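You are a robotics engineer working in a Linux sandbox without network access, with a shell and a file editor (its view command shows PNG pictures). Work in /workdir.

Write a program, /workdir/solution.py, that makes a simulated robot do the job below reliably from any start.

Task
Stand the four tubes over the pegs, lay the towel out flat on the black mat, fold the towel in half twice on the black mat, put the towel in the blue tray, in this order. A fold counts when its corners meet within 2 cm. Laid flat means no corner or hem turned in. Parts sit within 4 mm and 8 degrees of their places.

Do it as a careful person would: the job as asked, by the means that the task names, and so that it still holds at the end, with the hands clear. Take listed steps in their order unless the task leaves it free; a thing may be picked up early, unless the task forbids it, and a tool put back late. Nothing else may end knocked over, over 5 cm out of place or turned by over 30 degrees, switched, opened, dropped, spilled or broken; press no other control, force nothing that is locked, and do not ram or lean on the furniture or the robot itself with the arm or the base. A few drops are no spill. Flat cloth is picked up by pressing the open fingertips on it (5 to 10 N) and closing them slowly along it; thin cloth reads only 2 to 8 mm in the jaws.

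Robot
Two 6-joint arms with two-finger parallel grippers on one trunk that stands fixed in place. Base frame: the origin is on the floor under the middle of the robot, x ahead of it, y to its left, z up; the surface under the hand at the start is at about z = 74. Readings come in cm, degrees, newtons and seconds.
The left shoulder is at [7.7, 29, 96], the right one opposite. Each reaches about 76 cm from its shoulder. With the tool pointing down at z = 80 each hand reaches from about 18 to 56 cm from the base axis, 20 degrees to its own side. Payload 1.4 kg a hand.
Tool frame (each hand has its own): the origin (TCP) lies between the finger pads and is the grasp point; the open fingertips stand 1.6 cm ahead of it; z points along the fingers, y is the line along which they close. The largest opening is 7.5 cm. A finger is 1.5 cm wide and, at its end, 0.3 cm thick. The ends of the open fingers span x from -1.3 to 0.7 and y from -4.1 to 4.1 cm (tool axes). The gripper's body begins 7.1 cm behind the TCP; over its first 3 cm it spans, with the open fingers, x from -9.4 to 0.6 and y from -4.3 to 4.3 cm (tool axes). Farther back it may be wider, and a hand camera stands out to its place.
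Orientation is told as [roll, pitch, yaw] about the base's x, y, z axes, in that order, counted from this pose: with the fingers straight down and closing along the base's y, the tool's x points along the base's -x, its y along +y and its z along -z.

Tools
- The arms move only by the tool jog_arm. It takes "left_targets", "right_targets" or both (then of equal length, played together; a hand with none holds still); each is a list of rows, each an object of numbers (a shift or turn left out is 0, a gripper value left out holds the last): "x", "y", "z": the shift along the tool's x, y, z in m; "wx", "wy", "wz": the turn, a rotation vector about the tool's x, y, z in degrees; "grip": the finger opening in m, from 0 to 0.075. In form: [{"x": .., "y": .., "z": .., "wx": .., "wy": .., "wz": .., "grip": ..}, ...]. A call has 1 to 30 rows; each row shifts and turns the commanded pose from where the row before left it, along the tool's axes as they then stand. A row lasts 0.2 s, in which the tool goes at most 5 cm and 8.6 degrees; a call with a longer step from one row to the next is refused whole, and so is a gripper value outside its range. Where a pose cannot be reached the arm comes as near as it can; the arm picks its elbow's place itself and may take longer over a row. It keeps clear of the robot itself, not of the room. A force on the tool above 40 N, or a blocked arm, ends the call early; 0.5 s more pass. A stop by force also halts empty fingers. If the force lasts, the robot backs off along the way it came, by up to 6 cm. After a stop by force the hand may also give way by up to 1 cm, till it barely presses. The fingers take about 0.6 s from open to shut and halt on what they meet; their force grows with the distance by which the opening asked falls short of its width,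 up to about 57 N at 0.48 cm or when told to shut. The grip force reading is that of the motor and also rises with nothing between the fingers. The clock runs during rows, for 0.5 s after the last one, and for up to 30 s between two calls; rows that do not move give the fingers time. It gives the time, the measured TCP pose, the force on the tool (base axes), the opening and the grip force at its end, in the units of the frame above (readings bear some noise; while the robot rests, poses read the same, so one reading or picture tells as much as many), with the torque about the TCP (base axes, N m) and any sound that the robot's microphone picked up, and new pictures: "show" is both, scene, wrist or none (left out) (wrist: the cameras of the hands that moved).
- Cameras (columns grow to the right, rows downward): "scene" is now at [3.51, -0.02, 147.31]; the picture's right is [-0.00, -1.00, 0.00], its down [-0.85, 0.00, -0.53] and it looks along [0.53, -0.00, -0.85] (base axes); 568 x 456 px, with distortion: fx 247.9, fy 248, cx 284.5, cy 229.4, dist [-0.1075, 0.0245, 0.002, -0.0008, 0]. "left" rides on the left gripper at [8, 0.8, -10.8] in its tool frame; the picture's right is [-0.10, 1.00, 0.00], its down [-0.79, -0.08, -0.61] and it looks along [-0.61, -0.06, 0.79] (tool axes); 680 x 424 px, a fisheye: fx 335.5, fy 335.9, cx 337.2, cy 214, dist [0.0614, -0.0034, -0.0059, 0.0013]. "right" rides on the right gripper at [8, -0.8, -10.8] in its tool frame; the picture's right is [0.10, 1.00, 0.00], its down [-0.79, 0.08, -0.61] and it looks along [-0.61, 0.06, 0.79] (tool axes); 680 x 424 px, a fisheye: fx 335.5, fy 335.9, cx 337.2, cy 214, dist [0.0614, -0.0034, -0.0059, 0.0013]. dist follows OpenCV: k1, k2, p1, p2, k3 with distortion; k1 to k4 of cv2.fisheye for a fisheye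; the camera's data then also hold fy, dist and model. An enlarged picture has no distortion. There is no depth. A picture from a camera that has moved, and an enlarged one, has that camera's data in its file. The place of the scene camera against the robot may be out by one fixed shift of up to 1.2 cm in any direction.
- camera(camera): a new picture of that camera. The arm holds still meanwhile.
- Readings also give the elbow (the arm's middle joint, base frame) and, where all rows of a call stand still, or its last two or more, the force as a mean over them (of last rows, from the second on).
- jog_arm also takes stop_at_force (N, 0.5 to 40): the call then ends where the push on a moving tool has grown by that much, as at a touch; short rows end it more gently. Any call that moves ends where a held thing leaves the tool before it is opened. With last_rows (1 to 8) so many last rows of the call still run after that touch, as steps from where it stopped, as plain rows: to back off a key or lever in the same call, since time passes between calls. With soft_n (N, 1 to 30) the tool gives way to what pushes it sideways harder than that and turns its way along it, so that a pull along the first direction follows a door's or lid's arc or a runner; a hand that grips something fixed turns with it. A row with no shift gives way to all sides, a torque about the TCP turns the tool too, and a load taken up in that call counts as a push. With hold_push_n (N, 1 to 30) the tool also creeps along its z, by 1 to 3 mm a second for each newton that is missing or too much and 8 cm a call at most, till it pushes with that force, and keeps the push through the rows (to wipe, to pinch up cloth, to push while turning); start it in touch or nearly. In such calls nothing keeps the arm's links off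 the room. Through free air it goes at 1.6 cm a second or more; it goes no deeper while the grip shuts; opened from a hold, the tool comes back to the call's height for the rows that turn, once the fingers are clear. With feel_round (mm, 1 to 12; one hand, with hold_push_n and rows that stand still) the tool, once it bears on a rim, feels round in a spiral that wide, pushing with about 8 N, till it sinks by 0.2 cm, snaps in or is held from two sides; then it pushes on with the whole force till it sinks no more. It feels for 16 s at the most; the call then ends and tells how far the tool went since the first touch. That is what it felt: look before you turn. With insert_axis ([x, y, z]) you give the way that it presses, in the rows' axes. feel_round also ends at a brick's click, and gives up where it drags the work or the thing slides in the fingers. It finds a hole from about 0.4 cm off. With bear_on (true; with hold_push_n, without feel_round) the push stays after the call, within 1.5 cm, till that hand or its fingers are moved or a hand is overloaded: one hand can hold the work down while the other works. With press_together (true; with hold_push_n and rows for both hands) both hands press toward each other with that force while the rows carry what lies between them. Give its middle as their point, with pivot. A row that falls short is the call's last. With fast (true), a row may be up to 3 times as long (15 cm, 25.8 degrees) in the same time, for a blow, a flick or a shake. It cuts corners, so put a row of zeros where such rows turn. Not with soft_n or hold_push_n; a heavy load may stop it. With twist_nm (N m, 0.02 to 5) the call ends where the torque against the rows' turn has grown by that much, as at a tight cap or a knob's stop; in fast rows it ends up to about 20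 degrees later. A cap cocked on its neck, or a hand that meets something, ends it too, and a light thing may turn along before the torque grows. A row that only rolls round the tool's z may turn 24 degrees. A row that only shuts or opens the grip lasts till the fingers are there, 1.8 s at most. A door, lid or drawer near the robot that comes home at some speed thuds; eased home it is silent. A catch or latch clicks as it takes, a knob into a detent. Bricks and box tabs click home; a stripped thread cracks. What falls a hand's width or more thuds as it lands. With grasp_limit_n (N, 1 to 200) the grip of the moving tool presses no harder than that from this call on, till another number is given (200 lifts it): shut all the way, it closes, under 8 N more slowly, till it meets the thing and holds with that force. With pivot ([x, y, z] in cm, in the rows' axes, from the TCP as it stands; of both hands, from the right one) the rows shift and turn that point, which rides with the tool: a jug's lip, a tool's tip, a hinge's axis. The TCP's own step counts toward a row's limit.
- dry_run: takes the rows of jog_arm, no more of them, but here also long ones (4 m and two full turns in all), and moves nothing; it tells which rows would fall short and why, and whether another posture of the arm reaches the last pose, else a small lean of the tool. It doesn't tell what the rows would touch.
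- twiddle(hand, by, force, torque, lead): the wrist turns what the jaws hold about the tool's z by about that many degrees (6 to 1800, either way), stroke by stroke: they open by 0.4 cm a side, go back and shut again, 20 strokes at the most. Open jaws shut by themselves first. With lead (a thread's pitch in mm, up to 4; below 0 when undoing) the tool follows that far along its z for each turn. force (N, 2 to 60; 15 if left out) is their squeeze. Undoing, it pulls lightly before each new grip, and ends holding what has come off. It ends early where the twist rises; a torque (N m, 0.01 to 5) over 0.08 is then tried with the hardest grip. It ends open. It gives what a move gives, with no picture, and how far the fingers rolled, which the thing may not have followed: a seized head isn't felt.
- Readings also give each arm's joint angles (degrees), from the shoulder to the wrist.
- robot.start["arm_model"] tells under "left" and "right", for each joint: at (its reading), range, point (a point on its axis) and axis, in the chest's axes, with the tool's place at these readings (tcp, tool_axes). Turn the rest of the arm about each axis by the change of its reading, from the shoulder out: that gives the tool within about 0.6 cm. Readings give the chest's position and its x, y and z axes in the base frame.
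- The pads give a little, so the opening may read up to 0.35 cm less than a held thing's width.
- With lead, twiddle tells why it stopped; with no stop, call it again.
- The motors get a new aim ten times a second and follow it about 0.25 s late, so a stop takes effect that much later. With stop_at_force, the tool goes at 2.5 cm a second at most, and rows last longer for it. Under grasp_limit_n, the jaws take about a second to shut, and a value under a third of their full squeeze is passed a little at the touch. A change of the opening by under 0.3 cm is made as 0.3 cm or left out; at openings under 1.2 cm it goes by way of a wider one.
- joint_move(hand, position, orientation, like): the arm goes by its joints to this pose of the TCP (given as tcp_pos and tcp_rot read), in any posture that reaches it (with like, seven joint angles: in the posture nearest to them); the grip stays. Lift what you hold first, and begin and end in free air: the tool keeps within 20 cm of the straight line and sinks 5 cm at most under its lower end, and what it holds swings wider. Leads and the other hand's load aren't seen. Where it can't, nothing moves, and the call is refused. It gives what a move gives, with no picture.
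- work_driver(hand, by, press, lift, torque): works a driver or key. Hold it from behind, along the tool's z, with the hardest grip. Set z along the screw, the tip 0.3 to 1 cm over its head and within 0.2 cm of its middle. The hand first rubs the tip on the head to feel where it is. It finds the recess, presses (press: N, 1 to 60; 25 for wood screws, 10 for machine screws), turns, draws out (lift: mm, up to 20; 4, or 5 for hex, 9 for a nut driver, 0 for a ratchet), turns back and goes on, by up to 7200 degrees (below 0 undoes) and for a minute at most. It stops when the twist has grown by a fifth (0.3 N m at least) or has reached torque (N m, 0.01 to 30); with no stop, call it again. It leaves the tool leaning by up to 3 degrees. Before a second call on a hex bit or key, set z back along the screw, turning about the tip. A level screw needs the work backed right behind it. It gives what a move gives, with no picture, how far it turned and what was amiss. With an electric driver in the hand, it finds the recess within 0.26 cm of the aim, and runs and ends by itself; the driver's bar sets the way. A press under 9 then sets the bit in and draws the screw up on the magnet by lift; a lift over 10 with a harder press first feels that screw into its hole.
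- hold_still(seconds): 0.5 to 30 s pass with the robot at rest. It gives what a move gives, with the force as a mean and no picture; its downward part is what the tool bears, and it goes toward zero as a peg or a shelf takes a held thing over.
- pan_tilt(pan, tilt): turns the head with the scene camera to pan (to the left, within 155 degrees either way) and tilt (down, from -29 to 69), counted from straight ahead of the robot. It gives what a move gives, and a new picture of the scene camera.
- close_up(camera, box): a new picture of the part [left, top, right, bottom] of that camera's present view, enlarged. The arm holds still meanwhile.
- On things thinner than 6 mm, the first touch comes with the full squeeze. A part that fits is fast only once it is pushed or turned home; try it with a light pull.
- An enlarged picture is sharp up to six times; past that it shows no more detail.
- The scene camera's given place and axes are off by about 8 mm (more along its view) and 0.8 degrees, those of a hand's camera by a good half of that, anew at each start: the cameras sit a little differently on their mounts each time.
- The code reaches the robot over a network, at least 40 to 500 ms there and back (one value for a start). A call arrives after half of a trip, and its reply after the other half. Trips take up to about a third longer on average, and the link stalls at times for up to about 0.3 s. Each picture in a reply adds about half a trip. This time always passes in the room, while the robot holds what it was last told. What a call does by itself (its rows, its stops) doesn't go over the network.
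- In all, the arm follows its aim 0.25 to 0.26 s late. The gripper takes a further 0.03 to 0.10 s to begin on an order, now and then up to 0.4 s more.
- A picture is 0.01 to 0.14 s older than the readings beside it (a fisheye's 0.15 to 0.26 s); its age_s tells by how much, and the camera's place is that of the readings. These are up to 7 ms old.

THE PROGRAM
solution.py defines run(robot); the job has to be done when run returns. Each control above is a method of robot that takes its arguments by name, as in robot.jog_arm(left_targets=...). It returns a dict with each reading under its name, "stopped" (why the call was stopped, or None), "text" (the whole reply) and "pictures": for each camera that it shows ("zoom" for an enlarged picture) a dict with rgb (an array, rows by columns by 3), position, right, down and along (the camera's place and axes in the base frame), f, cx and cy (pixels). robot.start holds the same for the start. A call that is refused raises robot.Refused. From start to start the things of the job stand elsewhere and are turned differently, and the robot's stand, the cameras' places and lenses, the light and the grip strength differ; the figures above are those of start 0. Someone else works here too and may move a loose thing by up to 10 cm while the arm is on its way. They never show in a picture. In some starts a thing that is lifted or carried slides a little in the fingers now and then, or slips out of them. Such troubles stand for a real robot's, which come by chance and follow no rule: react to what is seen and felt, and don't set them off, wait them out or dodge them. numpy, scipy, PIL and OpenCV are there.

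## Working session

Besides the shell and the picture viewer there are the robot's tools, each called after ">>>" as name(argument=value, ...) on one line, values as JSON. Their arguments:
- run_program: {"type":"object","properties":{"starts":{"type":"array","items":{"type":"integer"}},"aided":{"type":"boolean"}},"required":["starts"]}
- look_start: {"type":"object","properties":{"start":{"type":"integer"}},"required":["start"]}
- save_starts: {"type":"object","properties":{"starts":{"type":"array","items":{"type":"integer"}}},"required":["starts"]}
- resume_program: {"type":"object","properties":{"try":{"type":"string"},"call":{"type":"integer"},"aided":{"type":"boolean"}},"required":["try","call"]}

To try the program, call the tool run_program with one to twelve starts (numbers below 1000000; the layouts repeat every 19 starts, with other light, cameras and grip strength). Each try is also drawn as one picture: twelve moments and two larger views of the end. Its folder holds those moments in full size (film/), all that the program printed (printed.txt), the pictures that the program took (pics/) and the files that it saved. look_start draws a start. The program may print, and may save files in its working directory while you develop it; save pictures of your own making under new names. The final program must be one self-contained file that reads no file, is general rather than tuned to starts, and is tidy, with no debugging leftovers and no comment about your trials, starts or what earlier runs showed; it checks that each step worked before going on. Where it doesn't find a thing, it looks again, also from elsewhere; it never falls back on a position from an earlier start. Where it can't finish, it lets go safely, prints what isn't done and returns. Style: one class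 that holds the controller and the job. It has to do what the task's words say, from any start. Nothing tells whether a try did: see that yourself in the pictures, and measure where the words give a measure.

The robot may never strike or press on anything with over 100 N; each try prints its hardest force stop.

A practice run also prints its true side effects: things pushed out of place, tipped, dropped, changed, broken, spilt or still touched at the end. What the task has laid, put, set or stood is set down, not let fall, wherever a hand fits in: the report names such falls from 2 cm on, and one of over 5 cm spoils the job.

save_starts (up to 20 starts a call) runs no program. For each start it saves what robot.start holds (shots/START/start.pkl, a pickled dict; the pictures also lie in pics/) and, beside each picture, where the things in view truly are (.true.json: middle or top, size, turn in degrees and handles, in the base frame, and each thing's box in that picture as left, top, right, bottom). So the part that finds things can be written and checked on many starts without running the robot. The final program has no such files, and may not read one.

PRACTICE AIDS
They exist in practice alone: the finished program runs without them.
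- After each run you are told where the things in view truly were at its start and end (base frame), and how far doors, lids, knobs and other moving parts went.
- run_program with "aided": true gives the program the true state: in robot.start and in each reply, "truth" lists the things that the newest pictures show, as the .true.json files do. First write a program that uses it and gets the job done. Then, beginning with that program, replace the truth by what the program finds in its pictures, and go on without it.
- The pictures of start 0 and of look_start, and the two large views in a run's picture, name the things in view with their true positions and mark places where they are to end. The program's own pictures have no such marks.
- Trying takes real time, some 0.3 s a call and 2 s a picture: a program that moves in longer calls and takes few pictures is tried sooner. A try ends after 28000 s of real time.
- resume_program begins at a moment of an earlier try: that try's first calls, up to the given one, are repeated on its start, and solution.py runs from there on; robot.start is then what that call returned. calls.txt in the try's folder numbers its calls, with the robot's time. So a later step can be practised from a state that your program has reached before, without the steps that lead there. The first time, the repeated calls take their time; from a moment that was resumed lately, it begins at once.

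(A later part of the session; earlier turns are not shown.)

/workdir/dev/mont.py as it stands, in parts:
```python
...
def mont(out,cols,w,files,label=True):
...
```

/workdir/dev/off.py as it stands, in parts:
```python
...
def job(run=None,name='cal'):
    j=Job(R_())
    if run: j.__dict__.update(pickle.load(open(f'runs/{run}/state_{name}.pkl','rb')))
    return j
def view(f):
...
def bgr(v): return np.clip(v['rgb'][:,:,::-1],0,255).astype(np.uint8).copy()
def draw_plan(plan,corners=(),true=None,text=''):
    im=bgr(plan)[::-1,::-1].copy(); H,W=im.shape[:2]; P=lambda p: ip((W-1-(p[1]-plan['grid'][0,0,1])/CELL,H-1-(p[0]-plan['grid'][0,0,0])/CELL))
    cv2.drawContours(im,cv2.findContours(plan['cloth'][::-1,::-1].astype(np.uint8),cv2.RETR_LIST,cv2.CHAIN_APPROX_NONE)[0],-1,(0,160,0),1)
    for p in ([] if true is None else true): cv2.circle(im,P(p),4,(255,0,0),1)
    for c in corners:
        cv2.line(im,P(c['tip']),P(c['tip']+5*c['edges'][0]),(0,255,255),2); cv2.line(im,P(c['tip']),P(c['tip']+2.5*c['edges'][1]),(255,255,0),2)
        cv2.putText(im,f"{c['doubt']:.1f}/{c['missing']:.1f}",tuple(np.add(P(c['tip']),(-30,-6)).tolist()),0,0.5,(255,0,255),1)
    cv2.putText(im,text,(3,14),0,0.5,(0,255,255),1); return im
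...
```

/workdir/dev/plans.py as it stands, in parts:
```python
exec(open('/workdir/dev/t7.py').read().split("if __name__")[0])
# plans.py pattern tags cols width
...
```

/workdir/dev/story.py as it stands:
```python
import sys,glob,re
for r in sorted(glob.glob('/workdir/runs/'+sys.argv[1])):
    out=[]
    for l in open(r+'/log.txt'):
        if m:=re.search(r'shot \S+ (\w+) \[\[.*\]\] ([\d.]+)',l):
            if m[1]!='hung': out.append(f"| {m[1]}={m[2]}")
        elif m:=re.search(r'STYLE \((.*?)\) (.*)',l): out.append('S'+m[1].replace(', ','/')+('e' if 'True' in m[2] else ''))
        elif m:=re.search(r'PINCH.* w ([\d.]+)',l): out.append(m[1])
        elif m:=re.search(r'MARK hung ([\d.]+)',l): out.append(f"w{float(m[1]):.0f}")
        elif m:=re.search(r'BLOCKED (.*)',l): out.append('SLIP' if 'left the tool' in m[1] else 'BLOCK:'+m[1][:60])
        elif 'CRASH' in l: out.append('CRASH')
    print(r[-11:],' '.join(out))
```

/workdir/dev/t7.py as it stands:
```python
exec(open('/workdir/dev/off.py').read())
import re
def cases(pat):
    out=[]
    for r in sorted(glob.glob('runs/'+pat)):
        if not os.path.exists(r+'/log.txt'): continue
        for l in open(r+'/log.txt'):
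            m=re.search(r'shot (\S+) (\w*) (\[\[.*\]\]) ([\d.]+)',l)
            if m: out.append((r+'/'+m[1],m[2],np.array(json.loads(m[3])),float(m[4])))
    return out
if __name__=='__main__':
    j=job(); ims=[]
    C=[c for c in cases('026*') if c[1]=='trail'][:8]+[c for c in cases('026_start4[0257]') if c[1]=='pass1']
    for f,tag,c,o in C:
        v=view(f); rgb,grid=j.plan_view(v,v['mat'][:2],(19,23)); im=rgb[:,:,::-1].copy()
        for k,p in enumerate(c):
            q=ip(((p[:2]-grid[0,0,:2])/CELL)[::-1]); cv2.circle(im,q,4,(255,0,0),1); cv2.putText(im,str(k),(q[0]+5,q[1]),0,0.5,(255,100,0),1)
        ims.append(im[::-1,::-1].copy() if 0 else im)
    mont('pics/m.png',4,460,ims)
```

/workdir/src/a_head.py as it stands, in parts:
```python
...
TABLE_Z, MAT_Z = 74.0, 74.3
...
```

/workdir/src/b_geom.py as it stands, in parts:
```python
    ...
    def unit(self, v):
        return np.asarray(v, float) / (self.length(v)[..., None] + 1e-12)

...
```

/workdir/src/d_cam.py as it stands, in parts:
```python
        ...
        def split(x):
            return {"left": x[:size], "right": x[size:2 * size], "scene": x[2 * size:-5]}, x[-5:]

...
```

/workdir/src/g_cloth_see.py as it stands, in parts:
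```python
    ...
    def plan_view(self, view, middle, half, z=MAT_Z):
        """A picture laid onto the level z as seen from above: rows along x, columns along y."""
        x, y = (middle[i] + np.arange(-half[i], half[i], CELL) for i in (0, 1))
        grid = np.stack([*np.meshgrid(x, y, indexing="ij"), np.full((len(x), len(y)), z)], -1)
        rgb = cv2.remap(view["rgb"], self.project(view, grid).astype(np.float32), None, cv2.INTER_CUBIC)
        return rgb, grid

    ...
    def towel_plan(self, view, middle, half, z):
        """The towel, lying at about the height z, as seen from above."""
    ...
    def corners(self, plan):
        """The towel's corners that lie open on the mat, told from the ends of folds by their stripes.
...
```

>>> run_program(starts=[38,39,40,41,42,43,44,45,46,47], aided=true)

```text
start 38: the program ran to its end; ended at 717 s after 405 calls; force stops 0; side effects: none; picture: runs/065_start38/film.png
truly, at the start (base frame, cm): peg drainer middle [66.3, -32.8, 76.5], turned 90.0 degrees; rinsed tube middle [45.4, -31.3, 77.3], turned -108.0 degrees; rinsed tube middle [31.6, -30.6, 77.3], turned 51.0 degrees; rinsed tube middle [37.0, -29.9, 77.3], turned -127.0 degrees; rinsed tube middle [47.9, -38.4, 77.3], turned 74.0 degrees; towel middle [62.6, 33.7, 75.9], its own corners [[57.6, 38.6, 77.2], [58.4, 24.4, 74.5], [71.7, 26.0, 74.5], [68.9, 42.9, 74.8]], 31% lying open; black mat top [48.0, -1.5, 74.3], turned -90.0 degrees; tray top [38.8, 33.5, 74.4], turned -94.0 degrees; blue tray middle [38.8, 33.5, 75.1], turned -94.0 degrees; low tub middle [63.0, 33.6, 76.0], turned -82.0 degrees
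truly, at the end (base frame, cm): peg drainer middle [66.3, -32.8, 76.5], turned 90.0 degrees; rinsed tube middle [45.4, -31.3, 77.3], turned -108.0 degrees; rinsed tube middle [31.6, -30.6, 77.3], turned 51.0 degrees; rinsed tube middle [37.0, -29.9, 77.3], turned -127.0 degrees; rinsed tube middle [47.9, -38.4, 77.3], turned 74.0 degrees; towel middle [45.4, 1.0, 74.5], its own corners [[31.5, -16.1, 74.4], [33.5, 16.7, 74.4], [57.7, 17.6, 74.4], [55.9, -14.0, 74.4]], 100% lying open; black mat top [48.0, -1.5, 74.3], turned -90.0 degrees; tray top [38.8, 33.6, 74.4], turned -94.0 degrees; blue tray middle [38.8, 33.6, 75.1], turned -94.0 degrees
while spreading the towel: stopped in row 1 (right hand): the held thing left the tool; the commanded pose is now the measured one
CRASH Unfinished('the towel would not lie flat')

start 39: the program ran to its end; ended at 584 s after 326 calls; force stops 0; side effects: none; picture: runs/065_start39/film.png
truly, at the start (base frame, cm): peg drainer middle [68.2, -32.3, 76.5], turned -11.0 degrees; rinsed tube middle [46.2, -39.5, 77.3], turned 118.0 degrees; rinsed tube middle [52.4, -36.0, 77.3], turned 145.0 degrees; rinsed tube middle [30.0, -38.7, 77.3], turned -11.0 degrees; rinsed tube middle [38.3, -31.7, 77.3], turned 26.0 degrees; towel middle [61.9, 27.5, 75.9], its own corners [[57.2, 32.6, 77.2], [57.3, 18.4, 74.5], [70.6, 19.3, 74.5], [68.7, 36.3, 74.8]], 31% lying open; black mat top [43.0, -6.5, 74.3], turned -90.0 degrees; tray top [34.4, 28.4, 74.4], turned -92.0 degrees; blue tray middle [34.4, 28.4, 75.1], turned -92.0 degrees
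truly, at the end (base frame, cm): peg drainer middle [68.2, -32.3, 76.5], turned -11.0 degrees; rinsed tube middle [46.2, -39.5, 77.3], turned 118.0 degrees; rinsed tube middle [52.4, -36.0, 77.3], turned 145.0 degrees; rinsed tube middle [30.0, -38.7, 77.3], turned -11.0 degrees; rinsed tube middle [38.3, -31.7, 77.3], turned 26.0 degrees; towel middle [35.2, -15.2, 75.0], its own corners [[26.6, -19.7, 75.5], [29.7, -25.1, 74.4], [30.4, -22.2, 75.5], [29.1, -20.4, 74.4]], 29% lying open; black mat top [43.0, -6.5, 74.3], turned -90.0 degrees; tray top [34.4, 28.4, 74.4], turned -92.0 degrees; blue tray middle [34.4, 28.4, 75.1], turned -92.0 degrees

start 40: the program ran to its end; ended at 789 s after 425 calls; force stops 0; side effects: none; picture: runs/065_start40/film.png
truly, at the start (base frame, cm): peg drainer middle [73.7, -27.7, 76.5], turned 117.0 degrees; rinsed tube middle [43.6, -26.2, 77.3], turned -38.0 degrees; rinsed tube middle [42.5, -32.7, 77.3], turned 111.0 degrees; rinsed tube middle [42.1, -38.9, 77.3], turned 159.0 degrees; rinsed tube middle [30.5, -29.0, 77.3], turned 176.0 degrees; towel middle [66.2, 34.8, 75.9], its own corners [[62.0, 40.4, 77.2], [60.7, 26.2, 74.5], [74.0, 25.8, 74.5], [73.8, 42.9, 74.8]], 30% lying open; black mat top [48.0, -1.5, 74.3], turned -90.0 degrees; tray top [38.2, 33.1, 74.4], turned -96.0 degrees; blue tray middle [38.2, 33.1, 75.1], turned -96.0 degrees
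truly, at the end (base frame, cm): peg drainer middle [73.7, -27.7, 76.5], turned 117.0 degrees; rinsed tube middle [43.6, -26.2, 77.3], turned -38.0 degrees; rinsed tube middle [42.5, -32.7, 77.3], turned 111.0 degrees; rinsed tube middle [42.1, -38.9, 77.3], turned 159.0 degrees; rinsed tube middle [30.5, -29.0, 77.3], turned 176.0 degrees; towel middle [36.6, -8.1, 75.0], its own corners [[31.1, -16.8, 74.6], [32.6, -14.3, 76.6], [32.7, -17.2, 74.6], [30.8, -14.7, 75.7]], 27% lying open; black mat top [48.0, -1.5, 74.3], turned -90.0 degrees; tray top [38.1, 33.4, 74.4], turned -96.0 degrees; blue tray middle [38.1, 33.4, 75.1], turned -96.0 degrees

start 41: the program ran to its end; ended at 735 s after 404 calls; force stops 0; side effects: none; picture: runs/065_start41/film.png
truly, at the start (base frame, cm): peg drainer middle [62.3, -29.4, 76.5], turned 109.0 degrees; rinsed tube middle [26.5, -30.2, 77.3], turned -111.0 degrees; rinsed tube middle [50.4, -34.0, 77.3], turned -137.0 degrees; rinsed tube middle [28.7, -37.2, 77.3], turned -163.0 degrees; rinsed tube middle [37.0, -30.3, 77.3], turned -27.0 degrees; towel middle [59.8, 31.7, 75.9], its own corners [[55.1, 36.9, 77.2], [55.0, 22.7, 74.5], [68.4, 23.4, 74.5], [66.7, 40.4, 74.8]], 31% lying open; black mat top [43.0, -1.5, 74.3], turned -90.0 degrees; tray top [35.1, 34.4, 74.4], turned -94.0 degrees; blue tray middle [35.1, 34.4, 75.1], turned -94.0 degrees; low tub middle [60.2, 31.6, 76.0], turned -86.0 degrees
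truly, at the end (base frame, cm): peg drainer middle [67.6, -29.8, 76.5], turned 115.0 degrees; rinsed tube middle [26.5, -30.2, 77.3], turned -111.0 degrees; rinsed tube middle [50.4, -34.0, 77.3], turned -137.0 degrees; rinsed tube middle [28.7, -37.2, 77.3], turned -163.0 degrees; rinsed tube middle [37.0, -30.3, 77.3], turned -27.0 degrees; towel middle [40.6, 0.4, 74.5], its own corners [[53.8, -17.1, 74.7], [53.2, 16.7, 74.4], [28.2, 17.3, 75.0], [29.8, -14.8, 75.4]], 100% lying open; black mat top [43.0, -1.5, 74.3], turned -90.0 degrees; tray top [35.1, 34.4, 74.4], turned -94.0 degrees; blue tray middle [35.1, 34.4, 75.1], turned -94.0 degrees
while spreading the towel: a pose was out of reach
while spreading the towel: stopped in row 4 (left hand): the held thing left the tool; the commanded pose is now the measured one
while spreading the towel: stopped in row 4 (right hand): the held thing left the tool; the commanded pose is now the measured one
CRASH Unfinished('the towel would not lie flat')

start 42: the program ran to its end; ended at 733 s after 393 calls; force stops 1, the hardest at 40 N; side effects: none; picture: runs/065_start42/film.png
truly, at the start (base frame, cm): peg drainer middle [63.6, -32.5, 76.5], turned -160.0 degrees; rinsed tube middle [37.7, -28.7, 77.3], turned -114.0 degrees; rinsed tube middle [40.4, -36.9, 77.3], turned -152.0 degrees; rinsed tube middle [31.5, -26.7, 77.3], turned 82.0 degrees; rinsed tube middle [44.2, -30.6, 77.3], turned -131.0 degrees; towel middle [67.6, 33.4, 75.9], its own corners [[61.5, 36.8, 77.2], [66.0, 23.3, 74.5], [78.4, 28.3, 74.5], [71.3, 43.8, 74.8]], 31% lying open; black mat top [48.0, -1.5, 74.3], turned -90.0 degrees; tray top [38.7, 33.2, 74.4], turned -87.0 degrees; blue tray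 middle [38.7, 33.2, 75.1], turned -87.0 degrees
truly, at the end (base frame, cm): peg drainer middle [63.6, -32.5, 76.5], turned -160.0 degrees; rinsed tube middle [37.7, -28.7, 77.3], turned -114.0 degrees; rinsed tube middle [40.4, -36.9, 77.3], turned -152.0 degrees; rinsed tube middle [31.5, -26.7, 77.3], turned 82.0 degrees; rinsed tube middle [44.2, -30.6, 77.3], turned -131.0 degrees; towel middle [41.1, 2.8, 74.5], its own corners [[31.7, -16.2, 75.5], [29.7, 14.4, 75.1], [49.9, 21.4, 74.8], [55.3, -11.5, 74.4]], 97% lying open; black mat top [48.0, -1.5, 74.3], turned -90.0 degrees; tray top [38.7, 33.2, 74.4], turned -87.0 degrees; blue tray middle [38.7, 33.2, 75.1], turned -87.0 degrees
while spreading the towel: stopped in row 3 (left hand): the force on the tool passed its limit at 40 N (the readings are from after the stop); the commanded pose is now the measured one
CRASH Unfinished('the towel would not lie flat')

start 43: the program ran to its end; ended at 321 s after 189 calls; force stops 0; side effects: gc cloth is still touched; picture: runs/065_start43/film.png
truly, at the start (base frame, cm): peg drainer middle [61.4, -31.0, 76.5], turned 39.0 degrees; rinsed tube middle [26.8, -35.4, 77.3], turned -153.0 degrees; rinsed tube middle [48.8, -40.6, 77.3], turned -3.0 degrees; rinsed tube middle [33.9, -38.5, 77.3], turned -41.0 degrees; rinsed tube middle [30.0, -28.8, 77.3], turned 94.0 degrees; towel middle [50.3, 35.4, 75.9], its own corners [[46.2, 41.1, 77.2], [44.5, 27.0, 74.5], [57.9, 26.2, 74.5], [58.1, 43.3, 74.8]], 31% lying open; black mat top [38.0, -1.5, 74.3], turned -90.0 degrees; tray top [30.3, 32.6, 74.4], turned -93.0 degrees; blue tray middle [30.3, 32.6, 75.1], turned -93.0 degrees; low tub middle [50.7, 35.3, 76.0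], turned -92.0 degrees
truly, at the end (base frame, cm): peg drainer middle [61.4, -31.0, 76.5], turned 39.0 degrees; rinsed tube middle [26.8, -35.4, 77.3], turned -153.0 degrees; rinsed tube middle [48.8, -40.6, 77.3], turned -3.0 degrees; rinsed tube middle [33.9, -38.5, 77.3], turned -41.0 degrees; rinsed tube middle [30.0, -28.8, 77.3], turned 94.0 degrees; towel middle [40.0, -0.9, 74.5], its own corners [[53.3, -18.3, 75.0], [52.4, 15.3, 74.6], [27.3, 15.8, 74.4], [27.6, -16.6, 75.6]], 98% lying open; black mat top [38.0, -1.5, 74.3], turned -90.0 degrees; tray top [30.2, 32.9, 74.4], turned -92.0 degrees; low tub middle [50.7, 35.3, 76.0], turned -92.0 degrees; blue tray middle [30.2, 32.9, 75.1], turned -92.0 degrees
CRASH Blocked('stopped in row 2 (right hand): the arm was blocked (hand on something o

start 44: the program ran to its end; ended at 722 s after 385 calls; force stops 0; side effects: none; picture: runs/065_start44/film.png
truly, at the start (base frame, cm): peg drainer middle [62.3, -33.4, 76.5], turned 22.0 degrees; rinsed tube middle [40.8, -29.6, 77.3], turned 3.0 degrees; rinsed tube middle [49.6, -30.5, 77.3], turned 83.0 degrees; rinsed tube middle [30.8, -29.5, 77.3], turned -57.0 degrees; rinsed tube middle [38.0, -39.5, 77.3], turned 110.0 degrees; towel middle [61.9, 34.8, 75.9], its own corners [[56.7, 39.5, 77.2], [58.1, 25.3, 74.5], [71.3, 27.4, 74.5], [67.9, 44.1, 74.8]], 31% lying open; black mat top [48.0, -1.5, 74.3], turned -90.0 degrees; tray top [40.2, 32.9, 74.4], turned -90.0 degrees; blue tray middle [40.2, 32.9, 75.1], turned -90.0 degrees
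truly, at the end (base frame, cm): peg drainer middle [62.3, -33.4, 76.5], turned 22.0 degrees; rinsed tube middle [40.8, -29.6, 77.3], turned 3.0 degrees; rinsed tube middle [49.6, -30.5, 77.3], turned 83.0 degrees; rinsed tube middle [30.8, -29.5, 77.3], turned -57.0 degrees; rinsed tube middle [38.0, -39.5, 77.3], turned 110.0 degrees; towel middle [44.1, 0.8, 74.5], its own corners [[57.0, 18.3, 74.5], [57.2, -13.9, 75.0], [32.7, -15.9, 75.0], [32.5, 16.1, 75.6]], 98% lying open; black mat top [48.0, -1.5, 74.3], turned -90.0 degrees; tray top [40.2, 32.9, 74.4], turned -90.0 degrees; blue tray middle [40.2, 32.9, 75.1], turned -90.0 degrees
while spreading the towel: the fingers got no hold of the towel
while spreading the towel: stopped in row 4 (left hand): the held thing left the tool; the commanded pose is now the measured one
while spreading the towel: stopped in row 3 (left hand): the held thing left the tool; the commanded pose is now the measured one
while spreading the towel: stopped in row 4 (left hand): the held thing left the tool; the commanded pose is now the measured one
CRASH Unfinished('the towel would not lie flat')

start 45: the program ran to its end; ended at 443 s after 251 calls; force stops 0; side effects: none; picture: runs/065_start45/film.png
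truly, at the start (base frame, cm): peg drainer middle [55.0, -24.6, 76.5], turned -86.0 degrees; rinsed tube middle [61.5, -34.4, 77.3], turned -159.0 degrees; rinsed tube middle [44.9, -22.8, 77.3], turned 165.0 degrees; rinsed tube middle [37.8, -25.8, 77.3], turned -52.0 degrees; rinsed tube middle [35.7, -33.3, 77.3], turned -124.0 degrees; towel middle [55.4, 40.7, 75.9], its own corners [[50.9, 46.1, 77.2], [50.3, 31.8, 74.5], [63.6, 32.1, 74.5], [62.6, 49.1, 74.8]], 30% lying open; black mat top [43.0, 3.5, 74.3], turned -90.0 degrees; tray top [33.5, 39.2, 74.4], turned -93.0 degrees; blue tray middle [33.5, 39.2, 75.1], turned -93.0 degrees; low tub middle [55.8, 40.6, 76.0], turned -88.0 degrees
truly, at the end (base frame, cm): peg drainer middle [55.0, -24.6, 76.5], turned -86.0 degrees; rinsed tube middle [61.5, -34.4, 77.3], turned -159.0 degrees; rinsed tube middle [44.9, -22.8, 77.3], turned 165.0 degrees; rinsed tube middle [37.8, -25.8, 77.3], turned -52.0 degrees; rinsed tube middle [35.7, -33.3, 77.3], turned -124.0 degrees; towel middle [35.1, -6.3, 74.8], its own corners [[30.1, -14.5, 74.7], [29.2, -13.9, 75.3], [29.1, -15.8, 74.4], [28.6, -13.3, 74.5]], 29% lying open; black mat top [43.0, 3.5, 74.3], turned -90.0 degrees; tray top [33.5, 39.2, 74.4], turned -93.0 degrees; blue tray middle [33.5, 39.2, 75.1], turned -93.0 degrees; low tub middle [55.8, 40.6, 76.0], turned -88.0 degrees

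start 46: the program ran to its end; ended at 340 s after 199 calls; force stops 0; side effects: gc cloth is still touched; picture: runs/065_start46/film.png
truly, at the start (base frame, cm): peg drainer middle [56.8, -33.1, 76.5], turned -3.0 degrees; rinsed tube middle [21.6, -37.2, 77.3], turned 68.0 degrees; rinsed tube middle [35.2, -32.7, 77.3], turned -135.0 degrees; rinsed tube middle [22.6, -29.1, 77.3], turned -106.0 degrees; rinsed tube middle [28.1, -28.7, 77.3], turned -147.0 degrees; towel middle [57.5, 33.2, 75.9], its own corners [[52.4, 38.0, 77.2], [53.5, 23.8, 74.5], [66.7, 25.6, 74.5], [63.7, 42.4, 74.8]], 30% lying open; black mat top [38.0, -1.5, 74.3], turned -90.0 degrees; tray top [28.6, 34.4, 74.4], turned -86.0 degrees; blue tray middle [28.6, 34.4, 75.1], turned -86.0 degrees; low tub middle [58.0, 33.1, 76.0], turned -81.0 degrees
truly, at the end (base frame, cm): peg drainer middle [56.8, -33.1, 76.5], turned -3.0 degrees; rinsed tube middle [21.6, -37.2, 77.3], turned 68.0 degrees; rinsed tube middle [35.2, -32.7, 77.3], turned -135.0 degrees; rinsed tube middle [22.6, -29.1, 77.3], turned -106.0 degrees; rinsed tube middle [28.1, -28.7, 77.3], turned -147.0 degrees; towel middle [39.7, -0.6, 74.6], its own corners [[50.1, -17.7, 76.3], [53.0, 14.7, 74.6], [28.0, 16.8, 74.7], [27.6, -16.2, 75.1]], 95% lying open; black mat top [38.0, -1.5, 74.3], turned -90.0 degrees; tray top [28.6, 34.4, 74.4], turned -86.0 degrees; low tub middle [58.0, 33.1, 76.0], turned -81.0 degrees; blue tray middle [28.6, 34.4, 75.1], turned -86.0 degrees
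CRASH Blocked('stopped in row 4 (left hand): the held thing left the tool; the command

start 47: the program ran to its end; ended at 637 s after 353 calls; force stops 0; side effects: none; picture: runs/065_start47/film.png
truly, at the start (base frame, cm): peg drainer middle [50.0, -26.0, 76.5], turned -90.0 degrees; rinsed tube middle [41.2, -34.0, 77.3], turned 91.0 degrees; rinsed tube middle [51.0, -35.9, 77.3], turned 35.0 degrees; rinsed tube middle [28.5, -21.5, 77.3], turned -97.0 degrees; rinsed tube middle [35.5, -31.8, 77.3], turned -23.0 degrees; towel middle [60.1, 36.0, 75.9], its own corners [[56.2, 41.8, 77.2], [54.0, 27.8, 74.5], [67.3, 26.5, 74.5], [68.1, 43.6, 74.8]], 30% lying open; black mat top [43.0, 3.5, 74.3], turned -90.0 degrees; tray top [34.5, 38.0, 74.4], turned -90.0 degrees; blue tray middle [34.5, 38.0, 75.1], turned -90.0 degrees
truly, at the end (base frame, cm): peg drainer middle [50.0, -26.0, 76.5], turned -90.0 degrees; rinsed tube middle [41.2, -34.0, 77.3], turned 91.0 degrees; rinsed tube middle [51.0, -35.9, 77.3], turned 35.0 degrees; rinsed tube middle [28.5, -21.5, 77.3], turned -98.0 degrees; rinsed tube middle [35.5, -31.8, 77.3], turned -23.0 degrees; towel middle [34.3, -6.7, 74.9], its own corners [[29.5, -15.2, 74.4], [28.9, -13.6, 75.5], [27.8, -15.9, 75.3], [28.1, -14.3, 74.7]], 28% lying open; black mat top [43.0, 3.5, 74.3], turned -90.0 degrees; tray top [34.5, 38.0, 74.4], turned -90.0 degrees; blue tray middle [34.5, 38.0, 75.1], turned -90.0 degrees
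while spreading the towel: stopped in row 5 (right hand): the held thing left the tool; the commanded pose is now the measured one
```

```bash
cd /workdir; python3 dev/story.py '065*'
```

```text
065_start38 | see=0.31 | see=0.34 0.26 0.32 w27 | see=0.49 0.4 0.23 w27 | see=0.43 0.38 0.24 w29 | see=0.56 0.21 0.26 w32 | see=0.63 SLIP | see=0.59 0.34 0.23 w31 | see=0.74 0.2 0.2 w26 | see=0.61 0.18 0.27 w32 | see=0.54 0.2 0.34 w27 | see=0.42 0.16 0.2 w23 | see=0.65 0.15 0.27 w19 | see=0.92 0.18 0.16 w31 | see=0.98 0.18 0.16 w32 CRASH
065_start39 | see=0.31 | see=0.34 0.22 0.2 w25 | see=0.37 0.37 0.22 w24 | see=0.64 0.25 0.17 w34 | see=0.77 0.18 0.18 w31 | see=0.96 0.25 0.22 w31 | see=1.0 0.19 0.14 w31 | see=0.99 0.19 0.22 w32 | see=1.0 0.18 0.16 w32 | see=0.99 0.2 0.22 | fold1=0.51 0.28 | fold2=0.29
065_start40 | see=0.3 | see=0.38 0.23 0.23 w28 | see=0.46 0.23 0.29 w27 | see=0.37 0.25 0.18 w29 | see=0.59 0.16 0.22 w28 | see=0.98 0.2 0.22 w31 | see=0.99 0.16 0.2 w31 | see=1.0 0.2 0.22 w31 | see=0.99 0.14 0.23 w31 | see=1.0 0.22 0.14 w31 | see=0.98 0.22 0.2 w31 | see=0.99 0.2 0.22 w31 | see=0.99 0.16 0.25 w31 | see=1.0 0.22 0.22 | fold1=0.54 0.27 | fold2=0.27
065_start41 | see=0.31 | see=0.37 0.32 0.2 w29 | see=0.51 BLOCK:a pose was out of reach | see=0.51 0.23 0.22 w24 | see=0.75 SLIP | see=0.75 0.22 0.18 w22 | see=0.85 0.2 0.21 w31 | see=0.99 SLIP | see=0.99 0.21 0.22 w30 | see=0.95 0.22 0.21 w31 | see=0.99 0.2 0.29 w31 | see=0.94 0.24 0.23 w31 | see=0.99 0.24 0.23 w31 | see=0.92 0.25 0.28 w31 CRASH
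065_start42 | see=0.31 | see=0.33 0.57 0.21 w25 | see=0.4 0.19 0.21 w27 | see=0.89 0.19 0.19 w29 | see=0.97 0.19 0.21 w31 | see=0.96 0.19 0.21 w30 | see=0.96 0.21 0.19 w31 | see=0.98 0.17 0.23 w31 BLOCK:stopped in row 3 (left hand): the force on the tool passed i | see=0.99 0.21 0.21 w31 | see=1.0 0.19 0.23 w31 | see=0.9 0.21 0.19 w32 | see=1.0 0.15 0.21 w31 | see=0.95 0.21 0.21 w31 | see=0.97 0.21 0.21 w31 CRASH
065_start43 | see=0.31 | see=0.36 0.3 0.26 w25 | see=0.5 0.22 0.22 w41 | see=0.55 0.15 0.18 w31 | see=0.79 0.18 0.15 w28 | see=0.98 CRASH
065_start44 | see=0.31 BLOCK:the fingers got no hold of the towel | see=0.32 | see=0.19 SLIP | see=0.2 0.22 0.29 w22 | see=0.34 0.31 0.29 w31 | see=0.52 0.31 0.42 w28 | see=0.51 0.24 0.18 w30 | see=0.4 SLIP | see=0.4 SLIP | see=0.39 0.2 0.22 w24 | see=0.78 0.18 0.2 w31 | see=0.98 0.22 0.2 w31 | see=0.96 0.29 0.2 w31 | see=0.98 0.2 0.15 w31 CRASH
065_start45 | see=0.3 | see=0.38 0.12 0.16 w38 | see=0.63 0.16 0.2 w32 | see=0.84 0.2 0.2 w31 | see=0.99 0.18 0.2 w31 | see=0.99 0.2 0.24 w31 | see=1.0 0.2 0.2 | fold1=0.54 0.28 | fold2=0.29
065_start46 | see=0.3 | see=0.3 0.27 0.15 w37 | see=0.53 0.21 0.15 w33 | see=0.98 0.27 0.18 w31 | see=1.0 0.15 0.18 w32 | see=1.0 CRASH
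065_start47 | see=0.3 | see=0.41 0.0 0.0 | see=0.42 0.28 0.2 w28 | see=0.63 0.24 0.2 w34 | see=0.61 0.25 0.2 w31 | see=0.63 0.17 0.25 w31 | see=0.98 0.2 0.2 w31 | see=0.99 0.17 0.83 SLIP | see=0.74 0.2 0.27 w31 | see=0.99 0.0 0.15 | see=0.99 0.27 0.18 w31 | see=1.0 0.25 0.22 | fold1=0.54 0.24 | fold2=0.28
```

```bash
cd /workdir; cat > dev/seq.py <<'E'
exec(open('/workdir/dev/t7.py').read().split("if __name__")[0])
# seq.py 'run:from:to,...' cols width
j=job(); ims=[]
for spec in sys.argv[1].split(','):
    r,a,b=(spec.split(':')+['',''])[:3]
    C=cases(r); n=list(range(len(C)))[int(a) if a else None:int(b) if b else None]
    for k in n:
        f,tag,c,o=C[k]; v=view(f); j.mat=v['mat']; text=f'{f[5:8]}:{f[14:].split("/")[0]} #{k} {tag} {o}'
        if tag.startswith(('hung','hang','raw')):
            im=bgr(v); im=cv2.copyMakeBorder(im,0,max(0,int(im.shape[1]*.88)-im.shape[0]),0,max(0,int(im.shape[0]/.88)-im.shape[1]),0); cv2.putText(im,text,(3,16),0,0.6,(0,255,255),1); ims.append(im)
        else:
            plan=j.towel_plan(v,j.mat[:2]+[3,0],j.mat[3:]+[6,2.5],MAT_Z+.3); ims.append(draw_plan(plan,j.corners(plan),c if c.size else None,text+f' {plan["area"]:.0f}'))
mont('pics/m.png',int(sys.argv[2]),int(sys.argv[3]),ims)
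E
python3 dev/seq.py '065_start40:5:14,065_start42:4:10' 5 400
```

```text
(no output)
```

View /workdir/pics/m.png

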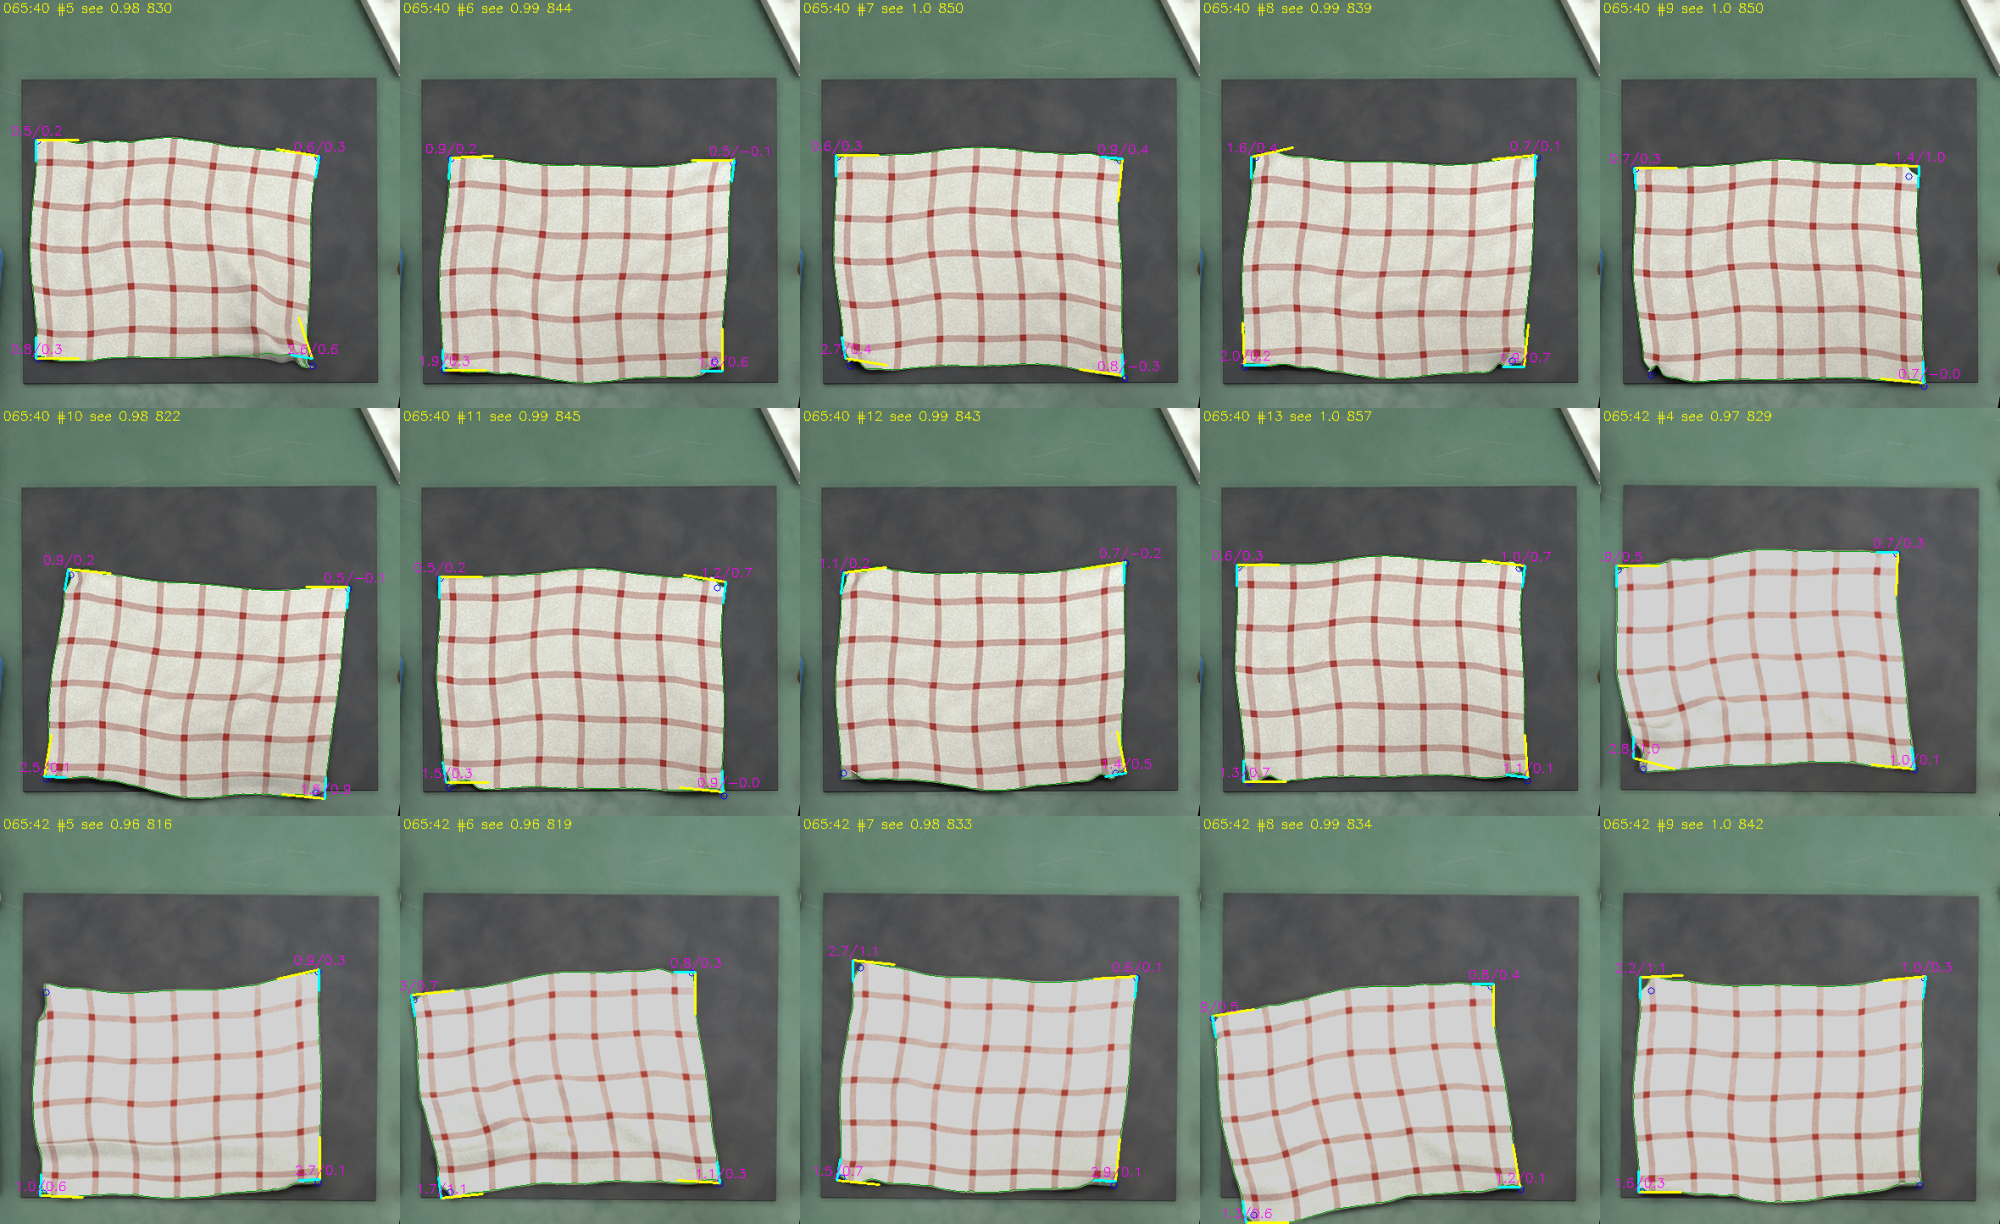

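```bash
cd /workdir; cat > dev/corn.py <<'E'
exec(open('/workdir/dev/t7.py').read().split("if __name__")[0])
# corn.py 'run:from:to,...' cols : crops of the four corners
j=job(); ims=[]
for spec in sys.argv[1].split(','):
    r,a,b=(spec.split(':')+['',''])[:3]
    C=cases(r); n=list(range(len(C)))[int(a) if a else None:int(b) if b else None]
    for k in n:
        f,tag,c,o=C[k]
        if o<0.9: continue
        v=view(f); j.mat=v['mat']; m=c.mean(0)
        for p in sorted(c,key=lambda p:(p[0]>m[0],p[1]<m[1])):
            q=p+2*j.unit((m-p)*[1,1,0]); rgb,grid=j.plan_view(v,q,(5,5),MAT_Z+.2)
            im=cv2.resize(np.clip(rgb[::-1,::-1,::-1],0,255).astype(np.uint8),None,fx=1.6,fy=1.6,interpolation=cv2.INTER_CUBIC)
            cv2.putText(im,f'{f[14:].split("/")[0]}#{k} {p[2]-MAT_Z:.1f}',(3,14),0,0.5,(255,0,255),1); ims.append(im)
mont('pics/m.png',int(sys.argv[2]),160,ims)
E
python3 dev/corn.py '065_start40:5:14,065_start39:5:10,065_start45:4:7,065_start41:7:14' 12
```

```text
(no output)
```

View /workdir/pics/m.png

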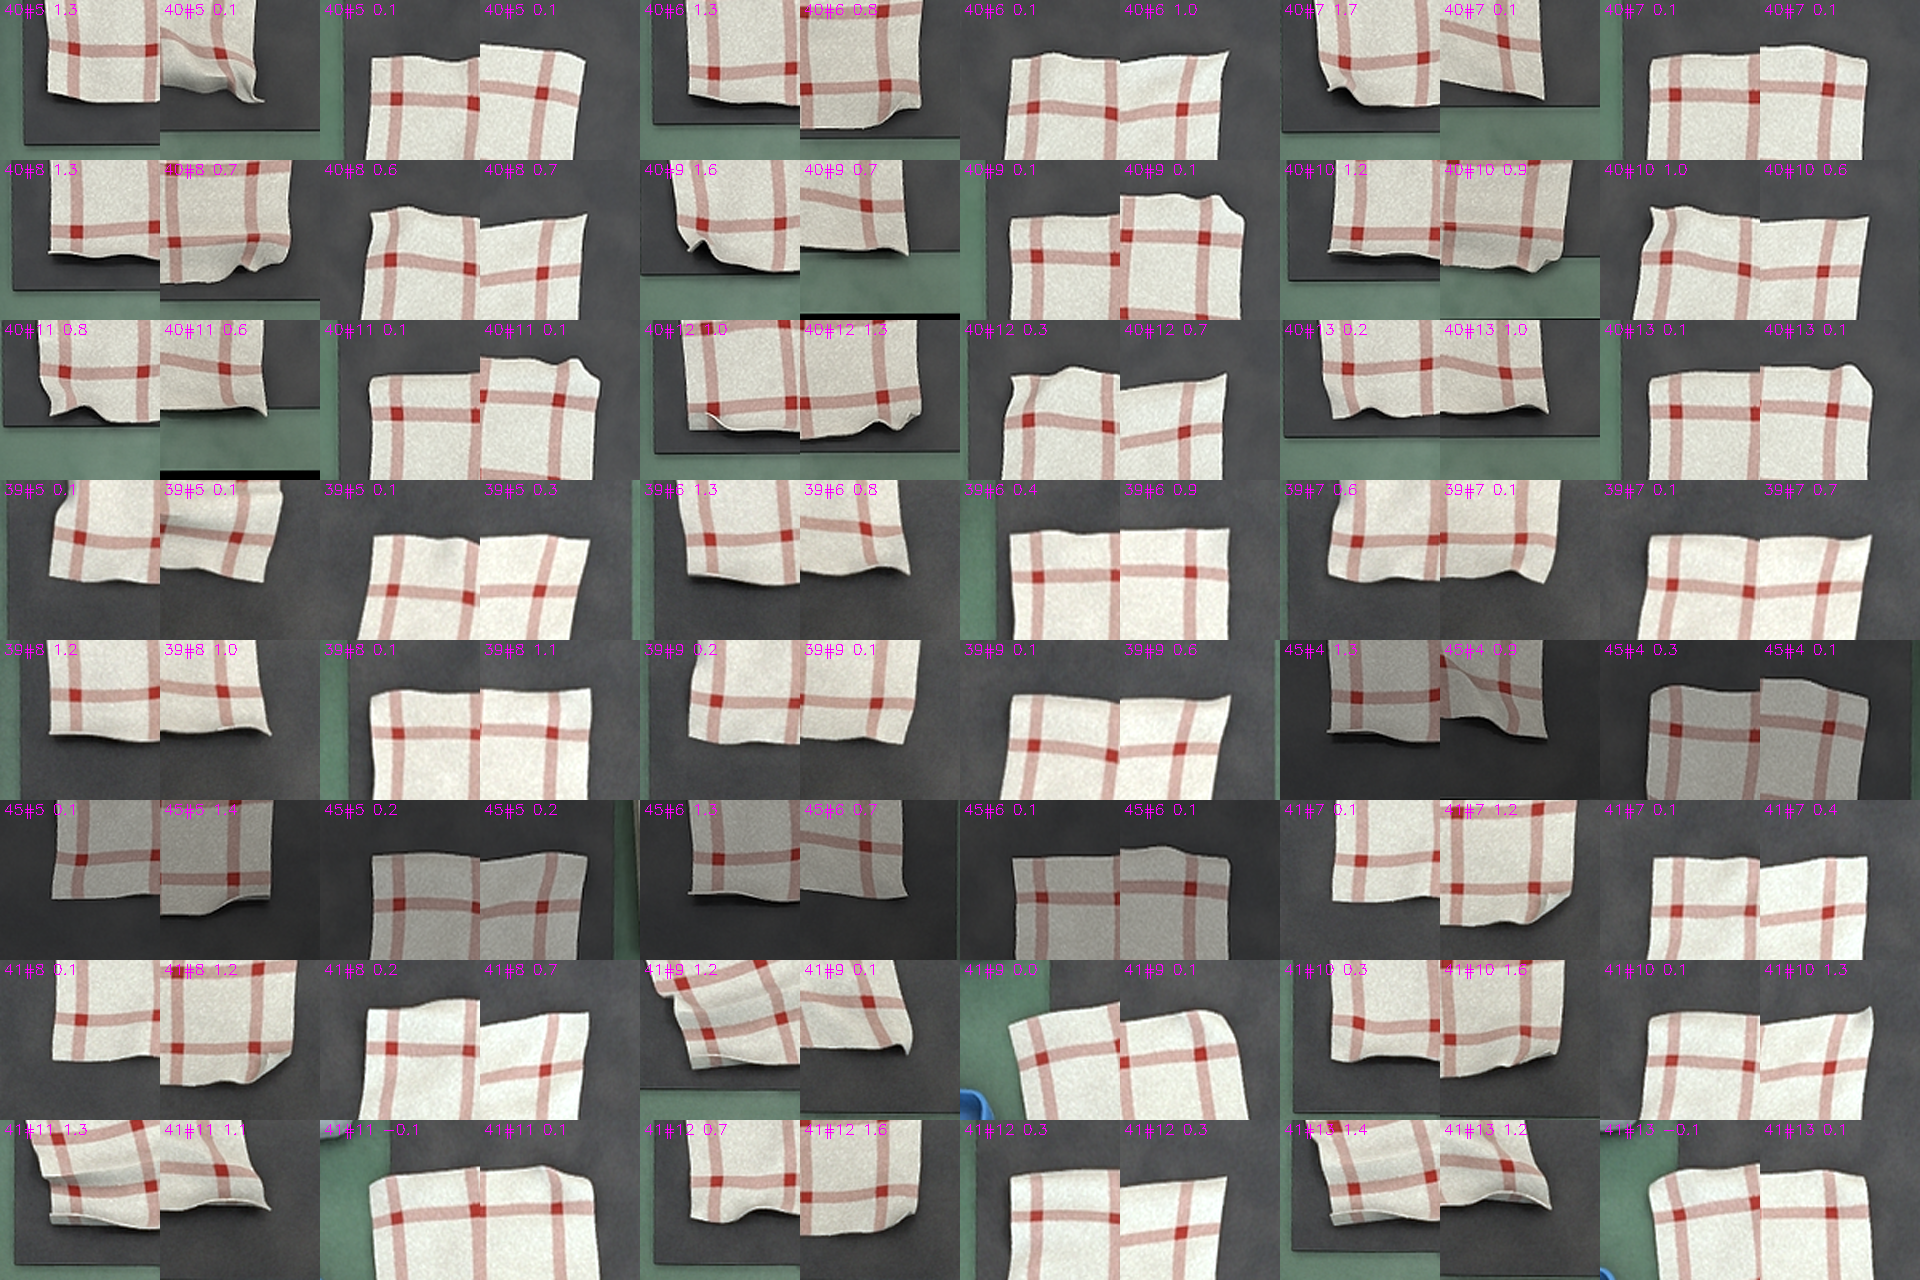

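```bash
cd /workdir; python3 dev/seq.py '065_start38:1:13,065_start44:1:13' 6 330; grep -h "BLOCKED\|CRASH" -A0 runs/065_*/log.txt | cut -c1-200; tail -25 runs/065_start43/log.txt | cut -c1-220
```

```text
[193 t=317.2 rt=638] BLOCKED stopped in row 1 (right hand): the held thing left the tool; the commanded pose is now the measured one
--
[405 t=717.0 rt=1316] CRASH Traceback (most recent call last):
--
[123 t=199.7 rt=335] BLOCKED a pose was out of reach
--
[170 t=292.2 rt=528] BLOCKED stopped in row 4 (left hand): the held thing left the tool; the commanded pose is now the measured one
--
[241 t=430.7 rt=725] BLOCKED stopped in row 4 (right hand): the held thing left the tool; the commanded pose is now the measured one
--
[402 t=734.5 rt=1174] CRASH Traceback (most recent call last):
--
[242 t=438.4 rt=761] BLOCKED stopped in row 3 (left hand): the force on the tool passed its limit at 40 N (the readings are from after the stop); the commanded pose is now the measured one
--
[393 t=732.4 rt=1186] CRASH Traceback (most recent call last):
--
[189 t=320.9 rt=591] CRASH Traceback (most recent call last):
--
[74 t=116.7 rt=137] BLOCKED the fingers got no hold of the towel
--
[115 t=189.0 rt=270] BLOCKED stopped in row 4 (left hand): the held thing left the tool; the commanded pose is now the measured one
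--
[237 t=426.6 rt=762] BLOCKED stopped in row 3 (left hand): the held thing left the tool; the commanded pose is now the measured one
--
[257 t=462.6 rt=817] BLOCKED stopped in row 4 (left hand): the held thing left the tool; the commanded pose is now the measured one
--
[385 t=722.1 rt=1207] CRASH Traceback (most recent call last):
--
[199 t=340.2 rt=560] CRASH Traceback (most recent call last):
--
[236 t=409.1 rt=717] BLOCKED stopped in row 5 (right hand): the held thing left the tool; the commanded pose is now the measured one
[180 t=308.2 rt=581] corners 853 [([27.2, 16.2], np.float64(0.3), np.float64(-0.1)), ([52.6, 16.0], np.float64(0.6), np.float64(-0.2)), ([54.0, -17.8], np.float64(0.7), np.float64(0.1)), ([28.1, -16.5], np.float64(1.3), 
[180 t=308.2 rt=581] FLAT [[27.2, 16.2, 74.3], [28.1, -16.5, 74.3], [52.6, 16.0, 74.3], [54.0, -17.8, 74.3]]
[180 t=308.2 rt=581] SAVED flat
[187 t=319.1 rt=589] ODD jog_arm {'stopped': 'stopped in row 2 (right hand): the arm was blocked (hand on something outside); the commanded pose is now the measured one', 'stopped in row 2 (right hand)': 'the arm was blo
[189 t=320.9 rt=591] CRASH Traceback (most recent call last):
  File "solution.py", line 1405, in run
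    try: main(j)
         ~~~~^^^
  File "solution.py", line 1412, in main
    ok=j.fold_first(C); plan=j.see_towel(); j.save('fold1')
  File "solution.py", line 1301, in fold_first
    if not self.pinch(holds):
           ~~~~~~~~~~^^^^^^^
  File "solution.py", line 1379, in pinch
    ok = super().pinch(holds, **kw)
  File "solution.py", line 1070, in pinch
    self.follow({hand: [self.goal[hand]] for hand in holds}, press=10)
    ~~~~~~~~~~~^^^^^^^^^^^^^^^^^^^^^^^^^^^^^^^^^^^^^^^^^^^^^^^^^^^^^^^
  File "solution.py", line 341, in follow
    self.send(aims, grips, fast)
    ~~~~~~~~~^^^^^^^^^^^^^^^^^^^
  File "solution.py", line 319, in send
    raise Blocked(reply["stopped"] or "a pose was out of reach")
<run_path>.Blocked: stopped in row 2 (right hand): the arm was blocked (hand on something outside); the commanded pose is now the measured one
```

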